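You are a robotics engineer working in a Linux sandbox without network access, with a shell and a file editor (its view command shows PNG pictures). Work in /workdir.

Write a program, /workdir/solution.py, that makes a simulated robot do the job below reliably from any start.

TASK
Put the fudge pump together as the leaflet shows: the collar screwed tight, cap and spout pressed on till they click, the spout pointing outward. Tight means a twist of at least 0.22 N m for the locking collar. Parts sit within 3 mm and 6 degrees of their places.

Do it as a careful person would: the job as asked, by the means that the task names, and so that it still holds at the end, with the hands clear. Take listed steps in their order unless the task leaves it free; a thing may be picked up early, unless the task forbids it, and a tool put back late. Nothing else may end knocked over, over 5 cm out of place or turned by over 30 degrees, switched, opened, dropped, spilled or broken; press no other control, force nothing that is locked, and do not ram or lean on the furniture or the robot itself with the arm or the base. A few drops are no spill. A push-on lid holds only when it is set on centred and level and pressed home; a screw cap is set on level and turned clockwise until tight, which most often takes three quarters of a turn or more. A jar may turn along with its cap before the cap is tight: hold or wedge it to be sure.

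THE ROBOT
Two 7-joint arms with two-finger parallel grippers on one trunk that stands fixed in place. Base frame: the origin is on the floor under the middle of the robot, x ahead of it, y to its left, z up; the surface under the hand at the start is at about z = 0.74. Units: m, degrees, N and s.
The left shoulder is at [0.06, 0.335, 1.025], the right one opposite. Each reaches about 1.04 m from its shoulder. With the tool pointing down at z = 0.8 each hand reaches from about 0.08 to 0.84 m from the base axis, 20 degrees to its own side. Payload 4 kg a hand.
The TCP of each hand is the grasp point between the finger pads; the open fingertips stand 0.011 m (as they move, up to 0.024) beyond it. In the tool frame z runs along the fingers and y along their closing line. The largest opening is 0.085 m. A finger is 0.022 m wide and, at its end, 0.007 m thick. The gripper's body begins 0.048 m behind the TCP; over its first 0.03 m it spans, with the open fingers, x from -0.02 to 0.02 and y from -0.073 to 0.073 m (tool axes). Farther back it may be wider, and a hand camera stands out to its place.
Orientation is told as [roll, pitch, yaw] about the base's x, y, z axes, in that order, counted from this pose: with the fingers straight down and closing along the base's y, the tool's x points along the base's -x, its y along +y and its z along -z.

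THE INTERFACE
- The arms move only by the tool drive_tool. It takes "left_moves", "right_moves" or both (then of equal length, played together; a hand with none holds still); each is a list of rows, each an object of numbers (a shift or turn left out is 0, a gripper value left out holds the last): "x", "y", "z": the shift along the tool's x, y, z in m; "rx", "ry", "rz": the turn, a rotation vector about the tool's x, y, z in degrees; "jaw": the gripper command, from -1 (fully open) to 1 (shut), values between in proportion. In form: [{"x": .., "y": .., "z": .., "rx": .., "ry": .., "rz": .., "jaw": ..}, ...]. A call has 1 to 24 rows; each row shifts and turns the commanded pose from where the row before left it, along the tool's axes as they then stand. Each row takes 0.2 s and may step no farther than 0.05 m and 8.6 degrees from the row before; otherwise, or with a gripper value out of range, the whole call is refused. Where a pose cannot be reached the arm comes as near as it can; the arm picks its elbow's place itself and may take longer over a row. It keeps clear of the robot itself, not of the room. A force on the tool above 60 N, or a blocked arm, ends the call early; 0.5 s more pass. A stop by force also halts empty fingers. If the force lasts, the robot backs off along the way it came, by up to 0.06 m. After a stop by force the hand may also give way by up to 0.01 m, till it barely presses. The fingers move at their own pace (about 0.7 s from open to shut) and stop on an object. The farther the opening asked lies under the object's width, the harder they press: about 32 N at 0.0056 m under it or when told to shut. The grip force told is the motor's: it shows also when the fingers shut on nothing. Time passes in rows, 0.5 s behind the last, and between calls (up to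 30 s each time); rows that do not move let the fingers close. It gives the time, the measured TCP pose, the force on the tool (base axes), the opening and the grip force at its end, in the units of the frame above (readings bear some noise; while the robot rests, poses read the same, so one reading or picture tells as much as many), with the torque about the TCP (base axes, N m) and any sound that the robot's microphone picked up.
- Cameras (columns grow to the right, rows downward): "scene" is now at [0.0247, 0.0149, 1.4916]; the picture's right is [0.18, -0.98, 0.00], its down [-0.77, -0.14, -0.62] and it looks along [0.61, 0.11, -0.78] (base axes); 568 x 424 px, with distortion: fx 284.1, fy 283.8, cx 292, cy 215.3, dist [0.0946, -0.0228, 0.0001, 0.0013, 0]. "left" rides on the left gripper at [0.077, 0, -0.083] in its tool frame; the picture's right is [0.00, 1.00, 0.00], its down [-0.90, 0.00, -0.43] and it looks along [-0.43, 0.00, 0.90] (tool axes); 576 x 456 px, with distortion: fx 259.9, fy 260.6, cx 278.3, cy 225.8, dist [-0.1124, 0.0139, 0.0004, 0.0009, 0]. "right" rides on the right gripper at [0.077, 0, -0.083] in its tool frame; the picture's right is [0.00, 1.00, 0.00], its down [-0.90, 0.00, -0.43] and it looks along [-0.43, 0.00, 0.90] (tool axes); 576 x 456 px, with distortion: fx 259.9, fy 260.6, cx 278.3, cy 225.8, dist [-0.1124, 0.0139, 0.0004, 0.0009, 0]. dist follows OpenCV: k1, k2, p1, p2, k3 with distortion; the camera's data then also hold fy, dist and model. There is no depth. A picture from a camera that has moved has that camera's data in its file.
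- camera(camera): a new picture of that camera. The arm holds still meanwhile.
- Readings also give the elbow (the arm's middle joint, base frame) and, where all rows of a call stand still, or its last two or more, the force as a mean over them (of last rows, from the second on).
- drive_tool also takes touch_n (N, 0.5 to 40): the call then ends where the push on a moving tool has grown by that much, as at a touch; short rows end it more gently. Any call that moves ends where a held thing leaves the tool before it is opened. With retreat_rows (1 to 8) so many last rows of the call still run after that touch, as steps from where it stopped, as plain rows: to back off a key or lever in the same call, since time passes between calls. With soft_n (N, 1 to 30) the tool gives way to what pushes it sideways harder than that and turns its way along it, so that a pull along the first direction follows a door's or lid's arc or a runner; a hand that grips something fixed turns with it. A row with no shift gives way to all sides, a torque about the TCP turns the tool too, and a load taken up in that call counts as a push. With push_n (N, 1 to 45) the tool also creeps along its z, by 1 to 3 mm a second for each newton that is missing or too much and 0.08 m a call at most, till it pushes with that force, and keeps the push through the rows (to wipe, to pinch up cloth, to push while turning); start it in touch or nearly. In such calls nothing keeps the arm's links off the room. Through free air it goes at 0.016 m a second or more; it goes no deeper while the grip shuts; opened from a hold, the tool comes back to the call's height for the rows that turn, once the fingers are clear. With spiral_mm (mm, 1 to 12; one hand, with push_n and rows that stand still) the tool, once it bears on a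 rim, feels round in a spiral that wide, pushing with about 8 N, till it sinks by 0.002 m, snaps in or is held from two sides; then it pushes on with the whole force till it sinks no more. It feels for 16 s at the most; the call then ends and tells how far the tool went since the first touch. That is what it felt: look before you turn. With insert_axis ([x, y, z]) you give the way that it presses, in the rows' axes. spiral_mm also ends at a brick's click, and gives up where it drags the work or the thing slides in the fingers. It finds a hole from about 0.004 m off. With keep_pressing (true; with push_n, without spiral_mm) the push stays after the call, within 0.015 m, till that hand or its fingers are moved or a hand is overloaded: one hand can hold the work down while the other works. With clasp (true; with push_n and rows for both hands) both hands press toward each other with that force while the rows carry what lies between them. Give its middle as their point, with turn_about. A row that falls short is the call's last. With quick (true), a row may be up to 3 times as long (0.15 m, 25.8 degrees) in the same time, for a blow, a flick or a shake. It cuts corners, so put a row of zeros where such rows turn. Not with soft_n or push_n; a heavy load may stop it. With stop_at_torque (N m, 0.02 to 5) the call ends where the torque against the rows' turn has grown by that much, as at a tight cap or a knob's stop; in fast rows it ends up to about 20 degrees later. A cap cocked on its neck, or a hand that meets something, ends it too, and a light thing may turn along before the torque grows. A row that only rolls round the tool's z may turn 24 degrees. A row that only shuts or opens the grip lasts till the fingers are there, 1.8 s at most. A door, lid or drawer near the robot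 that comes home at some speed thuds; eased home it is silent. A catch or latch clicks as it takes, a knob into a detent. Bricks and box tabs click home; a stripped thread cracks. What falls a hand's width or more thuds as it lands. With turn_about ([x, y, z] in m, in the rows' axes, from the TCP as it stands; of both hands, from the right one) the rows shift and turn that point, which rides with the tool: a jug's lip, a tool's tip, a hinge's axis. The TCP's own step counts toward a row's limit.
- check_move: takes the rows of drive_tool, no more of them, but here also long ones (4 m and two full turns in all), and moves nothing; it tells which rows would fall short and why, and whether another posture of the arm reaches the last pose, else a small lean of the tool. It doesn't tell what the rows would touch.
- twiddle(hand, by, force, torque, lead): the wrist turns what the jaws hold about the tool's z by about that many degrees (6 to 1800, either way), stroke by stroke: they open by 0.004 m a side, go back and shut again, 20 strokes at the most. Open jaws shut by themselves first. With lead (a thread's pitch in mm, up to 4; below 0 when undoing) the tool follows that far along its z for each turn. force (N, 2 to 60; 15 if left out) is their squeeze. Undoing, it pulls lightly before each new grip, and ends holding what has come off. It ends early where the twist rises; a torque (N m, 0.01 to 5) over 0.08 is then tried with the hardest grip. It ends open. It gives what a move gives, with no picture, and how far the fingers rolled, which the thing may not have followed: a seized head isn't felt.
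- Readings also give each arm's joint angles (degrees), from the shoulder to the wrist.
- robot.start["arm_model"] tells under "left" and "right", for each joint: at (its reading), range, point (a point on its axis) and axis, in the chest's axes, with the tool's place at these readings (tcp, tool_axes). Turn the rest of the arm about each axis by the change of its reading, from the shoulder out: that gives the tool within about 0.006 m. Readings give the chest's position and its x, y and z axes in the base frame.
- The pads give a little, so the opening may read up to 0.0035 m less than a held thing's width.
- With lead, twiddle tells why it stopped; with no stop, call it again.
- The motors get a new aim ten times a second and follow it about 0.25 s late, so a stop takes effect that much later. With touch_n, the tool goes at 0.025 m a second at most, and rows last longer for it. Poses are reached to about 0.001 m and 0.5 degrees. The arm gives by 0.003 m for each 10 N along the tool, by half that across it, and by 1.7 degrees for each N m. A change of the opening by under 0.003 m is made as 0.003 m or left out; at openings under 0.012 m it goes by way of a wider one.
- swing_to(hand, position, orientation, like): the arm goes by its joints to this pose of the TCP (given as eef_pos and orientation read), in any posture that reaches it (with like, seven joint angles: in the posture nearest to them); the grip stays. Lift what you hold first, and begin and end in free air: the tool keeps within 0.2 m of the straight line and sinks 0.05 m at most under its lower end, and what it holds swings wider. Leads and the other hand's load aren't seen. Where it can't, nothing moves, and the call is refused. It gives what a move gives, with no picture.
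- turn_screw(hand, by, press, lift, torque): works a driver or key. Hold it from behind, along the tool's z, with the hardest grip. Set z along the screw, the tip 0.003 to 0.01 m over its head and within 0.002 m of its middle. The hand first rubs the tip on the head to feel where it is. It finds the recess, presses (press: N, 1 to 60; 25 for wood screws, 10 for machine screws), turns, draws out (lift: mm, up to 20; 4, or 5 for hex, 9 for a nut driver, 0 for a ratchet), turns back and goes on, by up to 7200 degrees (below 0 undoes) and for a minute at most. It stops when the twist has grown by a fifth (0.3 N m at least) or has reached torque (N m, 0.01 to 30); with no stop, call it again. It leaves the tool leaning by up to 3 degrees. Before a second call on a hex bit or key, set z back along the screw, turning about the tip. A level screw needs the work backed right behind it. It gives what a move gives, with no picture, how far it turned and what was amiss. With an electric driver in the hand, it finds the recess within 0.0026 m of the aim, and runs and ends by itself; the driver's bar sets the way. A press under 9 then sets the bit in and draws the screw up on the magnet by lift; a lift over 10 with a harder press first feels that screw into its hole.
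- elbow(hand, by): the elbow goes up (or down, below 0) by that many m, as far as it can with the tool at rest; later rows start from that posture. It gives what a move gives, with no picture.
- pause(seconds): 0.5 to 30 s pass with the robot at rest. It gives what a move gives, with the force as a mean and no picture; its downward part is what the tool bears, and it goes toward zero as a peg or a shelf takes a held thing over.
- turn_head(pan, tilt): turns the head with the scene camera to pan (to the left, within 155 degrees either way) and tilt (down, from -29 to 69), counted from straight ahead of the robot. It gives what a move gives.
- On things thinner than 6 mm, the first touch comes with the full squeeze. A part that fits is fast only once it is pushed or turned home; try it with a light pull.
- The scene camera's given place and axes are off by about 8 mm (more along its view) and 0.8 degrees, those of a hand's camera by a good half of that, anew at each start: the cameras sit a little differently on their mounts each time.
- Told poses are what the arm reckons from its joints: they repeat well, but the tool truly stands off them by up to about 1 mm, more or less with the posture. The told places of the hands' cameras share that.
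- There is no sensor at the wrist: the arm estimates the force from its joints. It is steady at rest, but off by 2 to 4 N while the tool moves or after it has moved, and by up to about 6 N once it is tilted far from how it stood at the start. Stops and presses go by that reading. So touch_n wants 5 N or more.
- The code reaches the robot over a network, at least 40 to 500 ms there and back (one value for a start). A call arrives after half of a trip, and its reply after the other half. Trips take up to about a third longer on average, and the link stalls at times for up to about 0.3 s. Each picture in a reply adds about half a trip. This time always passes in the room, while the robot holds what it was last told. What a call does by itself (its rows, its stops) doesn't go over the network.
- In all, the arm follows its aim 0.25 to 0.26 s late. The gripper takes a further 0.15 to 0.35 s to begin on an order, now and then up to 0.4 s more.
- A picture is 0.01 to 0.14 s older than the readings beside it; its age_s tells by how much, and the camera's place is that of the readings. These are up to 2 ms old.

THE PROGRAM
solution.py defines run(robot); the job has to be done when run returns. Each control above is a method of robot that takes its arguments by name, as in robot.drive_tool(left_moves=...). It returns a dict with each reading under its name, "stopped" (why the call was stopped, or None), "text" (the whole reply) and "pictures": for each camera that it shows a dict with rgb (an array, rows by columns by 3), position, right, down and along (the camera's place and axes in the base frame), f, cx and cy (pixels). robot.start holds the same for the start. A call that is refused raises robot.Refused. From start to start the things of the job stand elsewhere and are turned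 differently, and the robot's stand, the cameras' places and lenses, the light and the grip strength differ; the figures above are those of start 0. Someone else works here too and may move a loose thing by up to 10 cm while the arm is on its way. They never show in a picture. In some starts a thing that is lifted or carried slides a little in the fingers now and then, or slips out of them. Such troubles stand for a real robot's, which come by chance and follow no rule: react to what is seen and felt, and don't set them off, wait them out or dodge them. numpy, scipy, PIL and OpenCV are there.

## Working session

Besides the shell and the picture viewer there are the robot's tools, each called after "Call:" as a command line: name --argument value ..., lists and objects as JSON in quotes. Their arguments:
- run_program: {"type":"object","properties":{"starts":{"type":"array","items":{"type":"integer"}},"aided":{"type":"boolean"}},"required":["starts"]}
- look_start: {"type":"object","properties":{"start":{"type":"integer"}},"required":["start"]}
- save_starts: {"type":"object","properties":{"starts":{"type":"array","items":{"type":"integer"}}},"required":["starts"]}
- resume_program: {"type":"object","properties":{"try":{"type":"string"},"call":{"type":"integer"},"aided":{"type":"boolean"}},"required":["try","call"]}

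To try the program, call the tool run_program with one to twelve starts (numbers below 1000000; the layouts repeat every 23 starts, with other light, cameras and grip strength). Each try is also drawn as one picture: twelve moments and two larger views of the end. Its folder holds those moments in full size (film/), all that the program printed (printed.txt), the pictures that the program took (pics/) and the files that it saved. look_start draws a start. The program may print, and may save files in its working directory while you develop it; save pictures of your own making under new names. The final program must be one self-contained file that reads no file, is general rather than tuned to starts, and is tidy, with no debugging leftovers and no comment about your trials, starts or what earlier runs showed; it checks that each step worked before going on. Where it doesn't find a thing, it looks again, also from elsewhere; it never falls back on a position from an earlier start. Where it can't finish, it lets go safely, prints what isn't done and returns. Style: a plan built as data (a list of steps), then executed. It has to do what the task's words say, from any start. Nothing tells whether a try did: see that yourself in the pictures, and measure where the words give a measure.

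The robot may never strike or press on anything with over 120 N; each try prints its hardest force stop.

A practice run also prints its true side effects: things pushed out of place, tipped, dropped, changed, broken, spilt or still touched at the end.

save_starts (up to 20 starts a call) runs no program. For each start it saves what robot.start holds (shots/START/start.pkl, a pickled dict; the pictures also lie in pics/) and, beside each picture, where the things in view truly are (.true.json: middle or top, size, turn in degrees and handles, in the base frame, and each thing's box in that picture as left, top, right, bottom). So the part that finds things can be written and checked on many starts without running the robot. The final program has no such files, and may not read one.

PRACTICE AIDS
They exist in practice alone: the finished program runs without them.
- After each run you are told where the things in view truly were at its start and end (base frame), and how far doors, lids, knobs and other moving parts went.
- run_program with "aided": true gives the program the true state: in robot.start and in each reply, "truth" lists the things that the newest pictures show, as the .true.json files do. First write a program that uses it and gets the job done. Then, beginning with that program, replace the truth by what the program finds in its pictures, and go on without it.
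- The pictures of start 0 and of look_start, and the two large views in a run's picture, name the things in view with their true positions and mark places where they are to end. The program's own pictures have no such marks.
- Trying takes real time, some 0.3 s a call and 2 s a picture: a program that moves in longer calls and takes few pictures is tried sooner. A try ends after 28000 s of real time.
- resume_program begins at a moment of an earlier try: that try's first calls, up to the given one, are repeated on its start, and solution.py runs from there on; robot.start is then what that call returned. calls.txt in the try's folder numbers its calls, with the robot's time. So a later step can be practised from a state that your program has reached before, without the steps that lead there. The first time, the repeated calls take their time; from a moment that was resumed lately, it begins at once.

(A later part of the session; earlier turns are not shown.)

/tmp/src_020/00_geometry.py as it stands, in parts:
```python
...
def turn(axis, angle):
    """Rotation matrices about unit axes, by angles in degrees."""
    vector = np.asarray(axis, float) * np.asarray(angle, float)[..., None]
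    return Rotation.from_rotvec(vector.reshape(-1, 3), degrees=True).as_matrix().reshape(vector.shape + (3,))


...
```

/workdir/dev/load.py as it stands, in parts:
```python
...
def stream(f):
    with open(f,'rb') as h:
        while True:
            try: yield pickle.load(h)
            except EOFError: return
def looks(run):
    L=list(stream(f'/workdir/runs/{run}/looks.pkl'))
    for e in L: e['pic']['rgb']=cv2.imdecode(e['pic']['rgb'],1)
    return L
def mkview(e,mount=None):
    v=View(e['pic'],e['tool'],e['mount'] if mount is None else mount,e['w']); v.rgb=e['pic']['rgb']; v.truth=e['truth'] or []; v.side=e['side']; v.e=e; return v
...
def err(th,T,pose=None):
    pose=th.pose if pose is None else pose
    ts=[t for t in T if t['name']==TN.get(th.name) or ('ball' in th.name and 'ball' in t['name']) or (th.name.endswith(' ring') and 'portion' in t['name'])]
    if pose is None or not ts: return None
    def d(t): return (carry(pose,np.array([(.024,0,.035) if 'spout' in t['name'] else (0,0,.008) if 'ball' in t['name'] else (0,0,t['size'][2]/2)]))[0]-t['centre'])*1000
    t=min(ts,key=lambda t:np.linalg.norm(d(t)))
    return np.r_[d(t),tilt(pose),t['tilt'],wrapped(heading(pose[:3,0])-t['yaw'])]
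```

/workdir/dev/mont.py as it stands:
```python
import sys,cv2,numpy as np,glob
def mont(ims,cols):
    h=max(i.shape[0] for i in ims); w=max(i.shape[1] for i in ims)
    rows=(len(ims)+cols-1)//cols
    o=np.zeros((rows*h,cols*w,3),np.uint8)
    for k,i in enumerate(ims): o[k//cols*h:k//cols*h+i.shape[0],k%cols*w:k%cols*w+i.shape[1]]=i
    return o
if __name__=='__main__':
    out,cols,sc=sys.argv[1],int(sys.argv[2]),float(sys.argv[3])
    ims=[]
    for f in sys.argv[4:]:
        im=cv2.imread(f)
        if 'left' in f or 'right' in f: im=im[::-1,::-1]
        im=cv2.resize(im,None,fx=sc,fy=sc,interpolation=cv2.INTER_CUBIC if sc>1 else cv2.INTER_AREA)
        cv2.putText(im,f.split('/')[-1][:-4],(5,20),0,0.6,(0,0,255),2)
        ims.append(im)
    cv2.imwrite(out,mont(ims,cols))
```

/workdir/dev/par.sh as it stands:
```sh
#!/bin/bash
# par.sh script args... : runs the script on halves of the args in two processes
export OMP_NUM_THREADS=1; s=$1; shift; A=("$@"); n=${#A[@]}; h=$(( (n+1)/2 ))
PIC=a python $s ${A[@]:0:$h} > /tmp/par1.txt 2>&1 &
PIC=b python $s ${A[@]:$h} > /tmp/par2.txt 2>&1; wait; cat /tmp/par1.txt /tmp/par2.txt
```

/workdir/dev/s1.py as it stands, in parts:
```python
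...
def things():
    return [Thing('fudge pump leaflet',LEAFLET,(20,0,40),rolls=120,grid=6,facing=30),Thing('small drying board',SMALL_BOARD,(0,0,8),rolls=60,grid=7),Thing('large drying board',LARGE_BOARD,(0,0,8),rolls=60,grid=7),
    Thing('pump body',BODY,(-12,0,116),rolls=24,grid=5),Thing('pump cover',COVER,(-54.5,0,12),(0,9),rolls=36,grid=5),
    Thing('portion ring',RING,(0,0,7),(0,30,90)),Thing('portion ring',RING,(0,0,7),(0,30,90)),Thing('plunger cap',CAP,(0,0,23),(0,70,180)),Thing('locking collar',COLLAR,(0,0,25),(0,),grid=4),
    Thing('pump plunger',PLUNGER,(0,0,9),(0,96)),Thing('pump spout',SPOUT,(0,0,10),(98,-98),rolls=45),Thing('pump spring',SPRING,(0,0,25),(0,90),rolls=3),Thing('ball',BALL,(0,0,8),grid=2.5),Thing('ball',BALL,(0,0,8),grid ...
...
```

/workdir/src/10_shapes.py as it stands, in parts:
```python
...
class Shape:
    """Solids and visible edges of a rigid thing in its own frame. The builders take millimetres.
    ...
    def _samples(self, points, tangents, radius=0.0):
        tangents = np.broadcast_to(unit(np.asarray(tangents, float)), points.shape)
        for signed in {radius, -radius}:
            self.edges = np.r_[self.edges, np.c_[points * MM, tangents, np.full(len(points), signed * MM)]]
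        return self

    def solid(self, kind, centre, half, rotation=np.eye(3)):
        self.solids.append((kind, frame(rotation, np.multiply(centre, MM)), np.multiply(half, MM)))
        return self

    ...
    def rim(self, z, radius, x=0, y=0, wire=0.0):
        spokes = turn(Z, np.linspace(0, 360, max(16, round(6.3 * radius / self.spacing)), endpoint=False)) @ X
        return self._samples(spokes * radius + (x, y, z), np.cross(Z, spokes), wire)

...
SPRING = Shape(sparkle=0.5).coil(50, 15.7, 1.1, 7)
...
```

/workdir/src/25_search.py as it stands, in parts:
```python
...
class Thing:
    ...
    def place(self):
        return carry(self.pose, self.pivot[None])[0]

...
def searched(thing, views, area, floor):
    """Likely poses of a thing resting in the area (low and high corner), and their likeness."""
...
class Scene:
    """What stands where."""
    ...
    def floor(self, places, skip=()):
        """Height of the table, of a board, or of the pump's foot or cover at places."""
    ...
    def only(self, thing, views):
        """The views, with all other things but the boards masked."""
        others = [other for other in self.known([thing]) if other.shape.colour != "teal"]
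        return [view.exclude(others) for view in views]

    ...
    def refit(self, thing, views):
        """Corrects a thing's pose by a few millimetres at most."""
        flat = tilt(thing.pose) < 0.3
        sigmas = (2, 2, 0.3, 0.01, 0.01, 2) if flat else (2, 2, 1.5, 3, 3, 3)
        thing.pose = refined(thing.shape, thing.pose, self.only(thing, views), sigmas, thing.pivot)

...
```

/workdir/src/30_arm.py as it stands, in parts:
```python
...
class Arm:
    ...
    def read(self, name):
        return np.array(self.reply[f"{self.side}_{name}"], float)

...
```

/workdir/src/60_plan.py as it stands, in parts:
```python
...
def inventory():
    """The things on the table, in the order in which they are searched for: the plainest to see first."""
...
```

View /workdir/pics/c6.png

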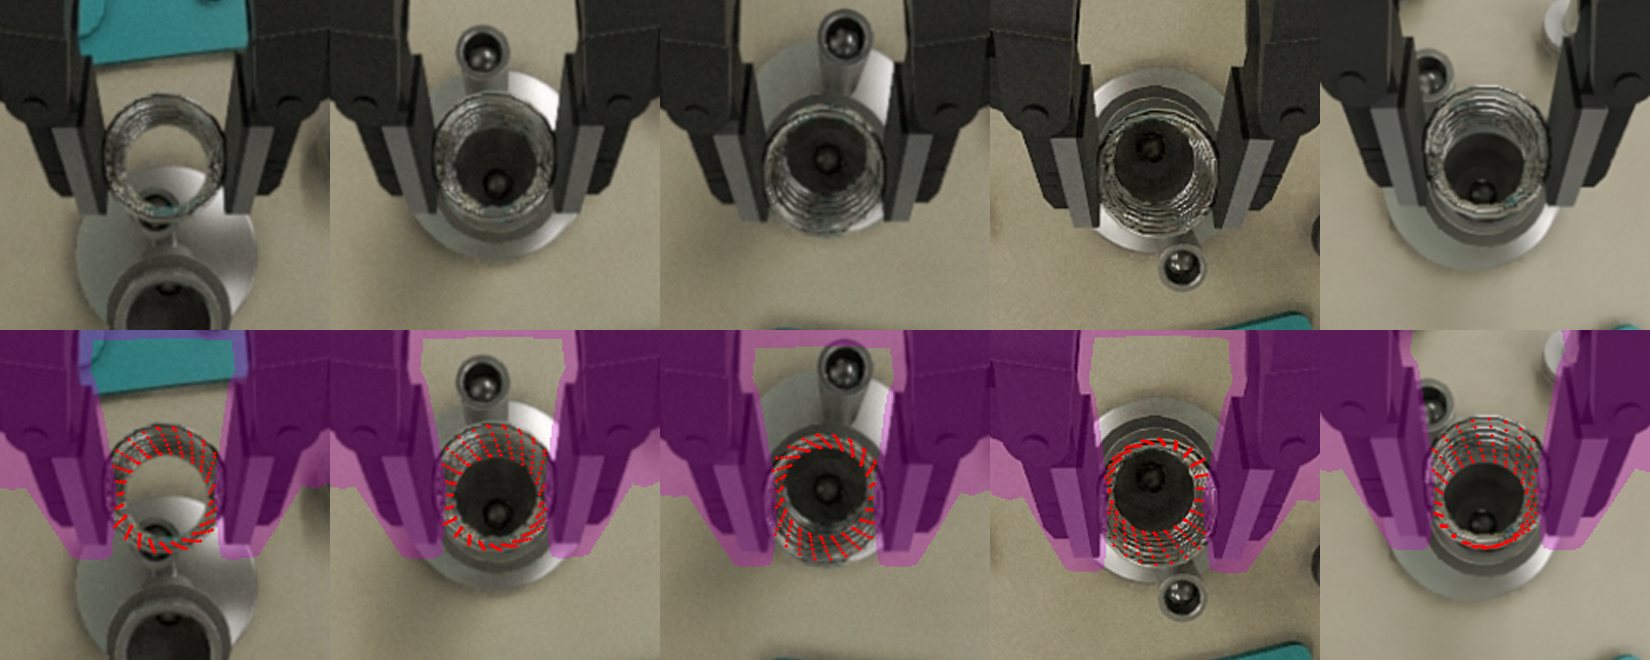

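```bash
cd /workdir; cat > dev/sp1.py <<'E'
exec(open('/workdir/dev/load.py').read())
import os
def coil(R,w,ends=0,per=24,sp=.5,n=7,H=50):
    s=Shape(sparkle=sp,spacing=3); wound=np.linspace(0,n,per*n); rise=np.interp(wound,[.75,n-.75],[1.1,H-1.1])
    path=turn(Z,360*wound)@X*R+np.outer(rise,Z); s._samples(path,np.gradient(path,axis=0),w)
    if ends: s.rim(1.1,R,wire=ends).rim(H-1.1,R,wire=ends)
    return s.solid('cage',Z*H/2,(R+1.1,R+1.1,H/2))
models={'old':SPRING,'w1.1':coil(15.7,1.1),'w1.8':coil(15.7,1.8),'e1.8':coil(15.7,0,1.8),'e2.4':coil(15.7,0,2.4),'R16 e1.8':coil(16.2,0,1.8),'R16':coil(16.3,0),'e1.8ns':coil(15.7,0,1.8,sp=0)}
if not os.path.exists('/tmp/springs.pkl'):
    D=[]
    for run in sorted(glob.glob('/workdir/runs/02[01]_*')):
        es=[e for e in stream(run+'/looks.pkl') if e['step'].startswith('put the spring')]
        D.append((os.path.basename(run),es[:5]))
    pickle.dump(D,open('/tmp/springs.pkl','wb'))
D=pickle.load(open('/tmp/springs.pkl','rb'))
keys=list(models)[int(sys.argv[1])::2]; R={k:[] for k in keys}
for run,es in D:
    for e in es: e['pic']['rgb']=cv2.imdecode(e['pic']['rgb'],1)
    V=[mkview(e) for e in es]; S=Scene(inventory()); sp=S.named['spring']
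    for t in S.things: t.pose=es[0]['poses'][t.name]
    for n in('first ball','second ball'): S.things.remove(S.named[n])
    p0=sp.pose
    for k in keys:
        sp.shape=models[k]; sp.pose=p0
        masked=S.only(sp,V[:3]); P,sc=searched(sp,masked,sp.place[:2]+np.outer((-1,1),(.02,.02)),lambda p:S.floor(p,[sp]))
        sp.pose=P[sc.argmax()]; S.refit(sp,V[:3]); S.refit(sp,V[:4]); e=err(sp,es[0]['truth']); n=len(sc)//2
        R[k].append(f'{np.linalg.norm(e[:3]):.1f}/{min(abs(e[3]-e[4]),abs(180-e[3]-e[4])):.0f}({sc[n:].max()/sc[:n].max()*1.1:.2f})')
for k,r in R.items(): print(k.ljust(9),*r)
E
time dev/par.sh dev/sp1.py 0 1
```

```text
Traceback (most recent call last):
  File "/workdir/dev/sp1.py", line 20, in <module>
    for t in S.things: t.pose=es[0]['poses'][t.name]
                              ~~~~~~~~~~~~~~^^^^^^^^
KeyError: 'first ball'
Traceback (most recent call last):
  File "/workdir/dev/sp1.py", line 20, in <module>
    for t in S.things: t.pose=es[0]['poses'][t.name]
                              ~~~~~~~~~~~~~~^^^^^^^^
KeyError: 'first ball'
real	0m0.594s
user	0m0.901s
sys	0m0.239s
```

```bash
cd /workdir; sed -i "s/t.pose=es\[0\]\['poses'\]\[t.name\]/t.pose=es[0]['poses'].get(t.name)/" dev/sp1.py; time dev/par.sh dev/sp1.py 0 1
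```

```text
old       0.3/0(1.05) 0.9/0(1.04) 1.6/0(1.06) 4.6/12(1.10) 2.1/1(0.97) 1.0/0(1.00) 2.1/0(1.01) 5.1/2(0.92) 8.4/11(1.11) 1.3/0(1.02) 0.3/0(1.02)
w1.8      1.1/0(1.01) 0.6/0(1.05) 1.0/0(1.00) 1.0/0(1.06) 3.1/1(0.98) 0.4/0(1.00) 1.0/0(1.00) 3.6/3(0.94) 3.7/0(1.02) 0.9/0(0.99) 1.0/0(0.99)
e2.4      0.6/0(0.99) 1.2/0(1.01) 1.6/0(1.00) 1.4/0(1.02) 1.8/1(0.98) 1.5/0(1.00) 2.4/0(0.99) 3.3/2(1.00) 2.9/0(1.02) 2.0/0(1.00) 1.7/0(1.01)
R16       0.8/0(1.01) 1.0/0(1.02) 1.3/0(1.04) 1.4/0(1.10) 1.6/1(0.99) 1.6/0(1.00) 2.5/0(1.01) 4.3/1(0.94) 0.9/0(1.06) 0.9/0(1.00) 0.9/0(1.01)
w1.1      0.9/0(1.04) 0.4/0(1.06) 1.4/0(1.04) 0.2/0(1.07) 1.5/3(0.98) 0.5/0(0.99) 1.1/0(1.02) 4.6/2(0.98) 5.2/0(1.06) 1.1/0(1.00) 0.6/0(1.01)
e1.8      0.3/0(0.98) 0.5/0(1.00) 1.2/0(1.00) 1.2/0(1.02) 1.9/1(0.96) 0.9/0(1.00) 1.4/0(0.97) 2.5/0(1.00) 2.1/0(1.02) 1.5/0(1.01) 1.5/0(1.01)
R16 e1.8  0.3/0(0.98) 0.6/0(0.99) 0.8/0(0.99) 0.8/0(1.00) 2.1/2(0.91) 1.0/0(1.02) 1.4/0(1.00) 4.6/2(0.93) 2.0/0(1.04) 1.6/0(1.01) 1.4/0(0.96)
e1.8ns    0.3/0(1.00) 0.4/0(1.06) 1.1/0(1.01) 4.7/12(1.10) 26.2/4(0.98) 0.9/0(1.02) 1.2/0(0.98) 1.3/1(1.05) 6.5/11(1.11) 1.6/0(1.00) 1.1/0(1.01)
real	0m16.185s
user	0m31.708s
sys	0m0.140s
```

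```bash
cd /workdir && wc -l src/* && ls runs | tail -30 && cat src/00_geometry* src/10_shapes*
```

```text
   94 src/00_geometry.py
  228 src/10_shapes.py
  223 src/20_vision.py
  269 src/25_search.py
  224 src/30_arm.py
  194 src/40_planning.py
  406 src/50_job.py
   83 src/60_plan.py
 1721 total
018_start2
018_start3
018_start4
018_start5
018_start6
018_start7
018_start8
018_start9
019_start12
019_start13
019_start14
019_start15
019_start16
019_start17
019_start18
019_start19
019_start20
019_start21
019_start22
020_start1
020_start10
020_start19
021_start23
021_start27
021_start30
021_start35
021_start39
021_start42
021_start44
021_start45
from dataclasses import dataclass
from functools import cached_property
from itertools import product

import cv2
import numpy as np
from scipy.spatial.transform import Rotation

X, Y, Z = np.eye(3)
MM = 0.001
TABLE = 0.740
BOARD = 8 * MM
OPEN = 85 * MM


# ---------------------------------------------------------------- geometry

def turn(axis, angle):
    """Rotation matrices about unit axes, by angles in degrees."""
    vector = np.asarray(axis, float) * np.asarray(angle, float)[..., None]
    return Rotation.from_rotvec(vector.reshape(-1, 3), degrees=True).as_matrix().reshape(vector.shape + (3,))


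def frame(rotation=np.eye(3), place=(0, 0, 0)):
    """4 x 4 poses from rotations and places."""
    rotation, place = np.asarray(rotation, float), np.asarray(place, float)
    pose = np.zeros(np.broadcast_shapes(rotation.shape[:-2], place.shape[:-1]) + (4, 4))
    pose[..., :3, :3], pose[..., :3, 3], pose[..., 3, 3] = rotation, place, 1
    return pose


def shift(by):
    return frame(place=by)


def spin(angle):
    return frame(turn(Z, angle))


def inverse(pose):
    return np.linalg.inv(pose)


def carry(pose, points):
    """Points (n x 3) taken along by one pose or by a stack of poses."""
    return points @ np.swapaxes(pose[..., :3, :3], -1, -2) + pose[..., None, :3, 3]


def unit(vectors):
    return vectors / (np.linalg.norm(vectors, axis=-1, keepdims=True) + 1e-12)


def tilt(pose):
    """Angle between a pose's z and the vertical."""
    return np.degrees(np.arccos(np.clip(pose[..., 2, 2], -1, 1)))


def heading(vector):
    return np.degrees(np.arctan2(vector[..., 1], vector[..., 0]))


def wrapped(angle):
    return (angle + 180) % 360 - 180


def aligned(source, target):
    """The least rotation that takes one unit vector to another."""
    axis = np.cross(source, target)
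    size = np.linalg.norm(axis)
    return turn(axis / size if size > 1e-9 else X, np.degrees(np.arctan2(size, source @ target)))


def levelled(pose):
    return frame(aligned(pose[:3, 2], Z) @ pose[:3, :3], pose[:3, 3])


def nudged(pose, step, pivot):
    """Poses shifted by step[:3] and turned by the rotation vector step[3:] about their own point pivot."""
    rotation = turn(step[..., 3:], np.degrees(1)) @ pose[..., :3, :3]
    return frame(rotation, pose[..., :3, 3] + step[..., :3] + (pose[..., :3, :3] - rotation) @ pivot)


def leaning(bearing, lean):
    """Tool axes with the camera's side toward bearing and the fingers swung that way from straight down."""
    return turn(Z, bearing) @ turn(Y, -np.asarray(lean, float)) @ np.diag([1.0, -1, -1])


def spread(count):
    """Directions spread evenly over the sphere, from the top down."""
    k = np.arange(count) + 0.5
    z = 1 - 2 * k / count
    return np.c_[np.sqrt(1 - z * z) * np.cos(2.39996 * k), np.sqrt(1 - z * z) * np.sin(2.39996 * k), z]


# ---------------------------------------------------------------- what the things look like

class Shape:
    """Solids and visible edges of a rigid thing in its own frame. The builders take millimetres.

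    An edge sample is a point, a tangent and a radius: with a radius, the edge is the outline of a round
    surface about that point and tangent, and so moves with the viewpoint.
    """
    SIGHTS = spread(400)

    def __init__(self, colour="plain", spacing=3.0, sparkle=0.0):
        self.colour, self.spacing, self.sparkle = colour, spacing, sparkle
        self.edges = np.zeros((0, 7))
        self.solids = []
        self.sketches = {}

    def _samples(self, points, tangents, radius=0.0):
        tangents = np.broadcast_to(unit(np.asarray(tangents, float)), points.shape)
        for signed in {radius, -radius}:
            self.edges = np.r_[self.edges, np.c_[points * MM, tangents, np.full(len(points), signed * MM)]]
        return self

    def solid(self, kind, centre, half, rotation=np.eye(3)):
        self.solids.append((kind, frame(rotation, np.multiply(centre, MM)), np.multiply(half, MM)))
        return self

    def line(self, a, b, radius=0.0):
        a, b = np.asarray(a, float), np.asarray(b, float)
        count = max(1, round(np.linalg.norm(b - a) / self.spacing))
        return self._samples(a + np.outer((np.arange(count) + 0.5) / count, b - a), b - a, radius)

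    def rim(self, z, radius, x=0, y=0, wire=0.0):
        spokes = turn(Z, np.linspace(0, 360, max(16, round(6.3 * radius / self.spacing)), endpoint=False)) @ X
        return self._samples(spokes * radius + (x, y, z), np.cross(Z, spokes), wire)

    def drum(self, low, high, radius, x=0, y=0, rims=(0, 1)):
        for end in rims:
            self.rim((low, high)[end], radius, x, y)
        return self.pipe([(x, y, low), (x, y, high)], radius)

    def pipe(self, path, radius):
        path = np.asarray(path, float)
        for a, b in zip(path, path[1:]):
            self.solid("drum", (a + b) / 2, (radius, radius, np.linalg.norm(b - a) / 2), aligned(Z, unit(b - a)))
            self.line(a, b, radius)
        return self

    def halo(self, z, radius, count):
        return self._samples(np.tile(Z * z, (count, 1)), spread(2 * count)[:count], radius)

    def ball(self, radius, count=24):
        return self.halo(radius, radius, count).solid("ball", Z * radius, (radius,) * 3)

    def coil(self, height, radius, wire, turns):
        wound = np.linspace(0, turns, 24 * turns)
        rise = np.interp(wound, [0.75, turns - 0.75], [wire, height - wire])
        path = turn(Z, 360 * wound) @ X * radius + np.outer(rise, Z)
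        self._samples(path, np.gradient(path, axis=0))
        return self.solid("cage", Z * height / 2, (radius + wire, radius + wire, height / 2))

    def block(self, x, y, z):
        corners = [(x[0], y[0], z[1]), (x[1], y[0], z[1]), (x[1], y[1], z[1]), (x[0], y[1], z[1])]
        for a, b in zip(corners, corners[1:] + corners[:1]):
            self.line(a, b)
        return self.solid("block", np.mean([x, y, z], 1), np.ptp([x, y, z], axis=1) / 2)

    def plus(self, other, pose, edges=True):
        """A new shape of this and another; without its edges, the other only hides things."""
        both = Shape(self.colour, self.spacing, self.sparkle)
        moved = np.c_[carry(pose, other.edges[:, :3]), other.edges[:, 3:6] @ pose[:3, :3].T, other.edges[:, 6]]
        both.edges = np.r_[self.edges, moved] if edges else self.edges
        both.solids = self.solids + [(kind, pose @ place, half) for kind, place, half in other.solids]
        return both

    @cached_property
    def hulls(self):
        """Points that span each solid."""
        disc = np.r_[turn(Z, np.arange(0, 360, 22.5)) @ X, np.zeros((1, 3))]
        forms = {"block": np.array(list(product(np.linspace(-1, 1, 7), repeat=3))), "ball": spread(40)}
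        return [carry(place, forms.get(kind, np.r_[disc - Z, disc, disc + Z]) * half)
                for kind, place, half in self.solids]

    @cached_property
    def skin(self):
        return np.concatenate(self.hulls)

    def hides(self, points, eye):
        """Which points lie behind this shape's round solids for an eye."""
        hidden = np.zeros(len(points), bool)
        for kind, place, half in self.solids:
            if kind == "drum":
                start = (points - place[:3, 3]) @ place[:3, :3]
                way = (eye - points) @ place[:3, :3] + 1e-12
                radius, reach = half[0] - 0.4 * MM, half[2] - 0.2 * MM
                a, b = (way[:, :2] ** 2).sum(1), (start[:, :2] * way[:, :2]).sum(1)
                square = b * b - a * ((start[:, :2] ** 2).sum(1) - radius ** 2)
                root = np.sqrt(np.maximum(square, 0))
                ends = np.sort([(-reach - start[:, 2]) / way[:, 2], (reach - start[:, 2]) / way[:, 2]], axis=0)
                entry = np.maximum(np.maximum((-b - root) / a, ends[0]), 0)
                hidden |= (square > 0) & (entry < np.minimum((root - b) / a, ends[1]))
        return hidden

    def outline(self, eye):
        """Points and tangents of the edges that an eye sees."""
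        points, tangents, radius = self.edges[:, :3], self.edges[:, 3:6], self.edges[:, 6:]
        sight = eye - points
        across = sight - tangents * (sight * tangents).sum(1, keepdims=True)
        sine = np.minimum(np.abs(radius) / (np.linalg.norm(across, axis=1, keepdims=True) + 1e-9), 1)
        across = unit(across)
        points = points + np.abs(radius) * sine * across + radius * np.sqrt(1 - sine ** 2) * np.cross(tangents, across)
        seen = ~self.hides(points, eye) & (np.abs((unit(sight) * tangents).sum(1)) < 0.95)
        return points[seen], tangents[seen]

    def seen_from(self, pose, view):
        """A shape that has just the edges that a view shows of this one at a pose."""
        seen = Shape(self.colour)
        seen.edges = np.pad(np.hstack(self.outline((inverse(pose) @ view.pose)[:3, 3])), ((0, 0), (0, 1)))
        return seen

    def sketch(self, eyes, count):
        """For each eye, so many samples of the outline from the nearest stock viewpoint."""
        middle = self.edges[:, :3].mean(0)
        sights, which = np.unique(np.argmax((eyes - middle).astype("f") @ self.SIGHTS.T.astype("f"), 1),
                                  return_inverse=True)
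        for sight in sights:
            if (sight, count) not in self.sketches:
                samples = np.hstack(self.outline(middle + 0.25 * self.SIGHTS[sight]))
                samples = samples if len(samples) else self.edges[:, :6]
                self.sketches[sight, count] = samples[np.linspace(0, len(samples) - 1, count).astype(int)].astype("f")
        return np.array([self.sketches[sight, count] for sight in sights])[which]

    def distance(self, points):
        """Signed distance from points to the solids."""
        least = np.full(points.shape[:-1], np.inf)
        for kind, place, half in self.solids:
            local = np.abs((points - place[:3, 3]) @ place[:3, :3])
            if kind == "block":
                beyond = local - half
            elif kind == "ball":
                beyond = np.linalg.norm(local, axis=-1, keepdims=True) - half[0]
            else:
                beyond = np.stack([np.hypot(local[..., 0], local[..., 1]) - half[0], local[..., 2] - half[2]], -1)
            least = np.minimum(least, np.linalg.norm(np.maximum(beyond, 0), axis=-1) + np.minimum(beyond.max(-1), 0))
        return least


def leaflet_shape():
    """A tent card: x runs from the middle of its front foot to the back."""
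    sheet = Shape(spacing=10).block((0, 300), (-210, 210), (-2, 0)).line((99, -202, 0), (99, 202, 0))
    columns = ((-202, 8, 290), (-101, 99, 290), (-51, 8, 99), (0, 99, 290), (101, 8, 290), (202, 8, 290))
    for column, low, high in columns:
        sheet.line((low, column, 0), (high, column, 0))
    return Shape().plus(sheet, frame(turn(Y, -62))).solid("block", (167, 0, 132), (2, 210, 135), turn(Y, -11))


def board_shape(length, width, ribs, studs):
    board = Shape("teal", 8).block((-length / 2, length / 2), (-width / 2, width / 2), (0, 8))
    for x, y, height in ribs:
        board.block(x, y, (8, height))
    for x, y, radius, height in studs:
        board.drum(8, height, radius, x, y, rims=(1,))
    return board


BODY = (Shape(spacing=4).drum(0, 8, 58).drum(8, 96, 21.7, -12, rims=()).drum(96, 100, 27.4, -12)
        .drum(100, 116, 22.2, -12, rims=(1,)).rim(116, 17.4, -12).drum(8, 114, 10.5, 34, rims=(1,)).rim(114, 7.5, 34))
BALL = Shape(sparkle=2).ball(8, 10).halo(12, 4.4, 10).halo(12, 2, 10)    # with the lamps' glint in its upper half
SPRING = Shape(sparkle=0.5).coil(50, 15.7, 1.1, 7)
PLUNGER = Shape().drum(0, 18, 16.9).drum(18, 116.5, 5.8, rims=(1,))
COVER = Shape(spacing=5).drum(0, 3, 70, rims=(1,)).rim(3, 22.6, -6.5).rim(3, 11, 39.5).drum(3, 19, 7.3, -54.5)
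COLLAR = Shape().drum(0, 19.5, 26.6).drum(19.5, 34, 19.5, rims=(1,)).rim(34, 6.7)
RING = Shape("yellow").drum(0, 14, 13).rim(14, 6.5).rim(0, 6.5)
CAP = Shape("dark").drum(0, 17.5, 11.4, rims=(0,)).drum(17.5, 29, 18.7).solid("drum", (0, 0, 30), (10, 10, 3))
SPOUT = (Shape().drum(0, 21, 14.5).rim(0, 11.3).rim(11, 14.5)
         .pipe([(0, 0, 21), (0, 0, 52), (3.5, 0, 58.7), (10, 0, 62), (42, 0, 63.3), (50, 0, 59.5), (56, 0, 42)], 5.9))
SMALL_BOARD = board_shape(220, 160, [((78, 82), (34, 50), 64)],
                          [(-76, 38, 18, 13), (-8, 42, 4, 15), (46, 42, 9.5, 17), (-72, -48, 9, 14.5),
                           (-24, -48, 7.5, 14.5), (26, -49, 4, 15), (76, -49, 4, 15)])
LARGE_BOARD = board_shape(230, 170, [((-81, -3), (32, 40), 16), ((-81, -3), (-40, -32), 16)],
                          [(75, 43, 22, 22), (75, -43, 10, 20)])
LEAFLET = leaflet_shape()
ROD = Shape(spacing=2).drum(-30, -1.5, 5.8, rims=(1,))
FINISHED = Shape().drum(100, 119, 70, -5.5).drum(119, 138, 27, -12).drum(138, 209, 19, -12)
BARREL, TUBE = -12, 34
NECK_TOP, TUBE_TOP, ROD_TOP = 116, 114, 190


def fingertip(opening):
    """How far the fingertips stand beyond the TCP."""
    return np.interp(opening, [0, 0.02, 0.04, 0.06, OPEN], [0.0241, 0.0242, 0.0225, 0.0189, 0.011])


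def hand_pieces(opening):
    """Points on each convex piece of the gripper in the tool frame; the two pads come first."""
    y, tip = opening / 2 / MM, fingertip(opening) / MM
    bend = np.interp(opening, [0, OPEN], [0, 1])
    knee = np.array([54 + 9 * bend, -62 - 22 * bend])
    profiles = [(11, [(y, tip), (y + 7, tip), (y + 13, tip - 37), (y, tip - 37)]),
                (13.5, [(y + 1, tip - 37), (y + 15, tip - 33), (y + 32, tip - 49), (y + 24, tip - 59)]),
                (19.5, [(y + 1, tip - 41), (y + 14, tip - 41), (20, -79), (6, -73)]),
                (13.5, [(y + 19, tip - 48), (y + 32, tip - 49), knee + (8, 0), knee - (8, 4)]),
                (20, [(0, -48), (24, -48), (37, -78), (0, -78)])]
    pieces = []
    for half, corners in profiles:
        corners = np.array(corners, float)
        spacing = 12 if pieces else 6
        ring = np.concatenate([np.linspace(a, b, int(np.linalg.norm(b - a) / spacing) + 1, endpoint=False)
                               for a, b in zip(corners, np.roll(corners, -1, 0))])
        side = np.array([(x, *point) for x in np.linspace(-half, half, 3 if pieces else 5) for point in ring]) * MM
        pieces += [side, side * (1, -1, 1)]
    return pieces


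def hand_spheres(opening):
    """Spheres (centre and radius) that stand for the gripper, its camera and the wrist, with their safety margins."""
    fingers = [np.c_[piece, np.full(len(piece), MM if k < 2 else 2.5 * MM)]
               for k, piece in enumerate(hand_pieces(opening))]
    wrist = [(0, 0, -110, 42), (0, 0, -150, 47), (0, 0, -200, 50), (0, 0, -255, 52), (77, 12, -94, 24),
             (77, -12, -94, 24), (45, 0, -108, 26), (55, 0, -160, 30), (-48, 0, -112, 26)]
    return np.concatenate(fingers + [np.array(wrist) * MM])


def placed(poses, spheres):
    """Spheres taken along by a stack of poses."""
    centres = carry(poses, spheres[:, :3])
    return np.concatenate([centres, np.broadcast_to(spheres[:, 3:], centres.shape[:-1] + (1,))], -1)
```

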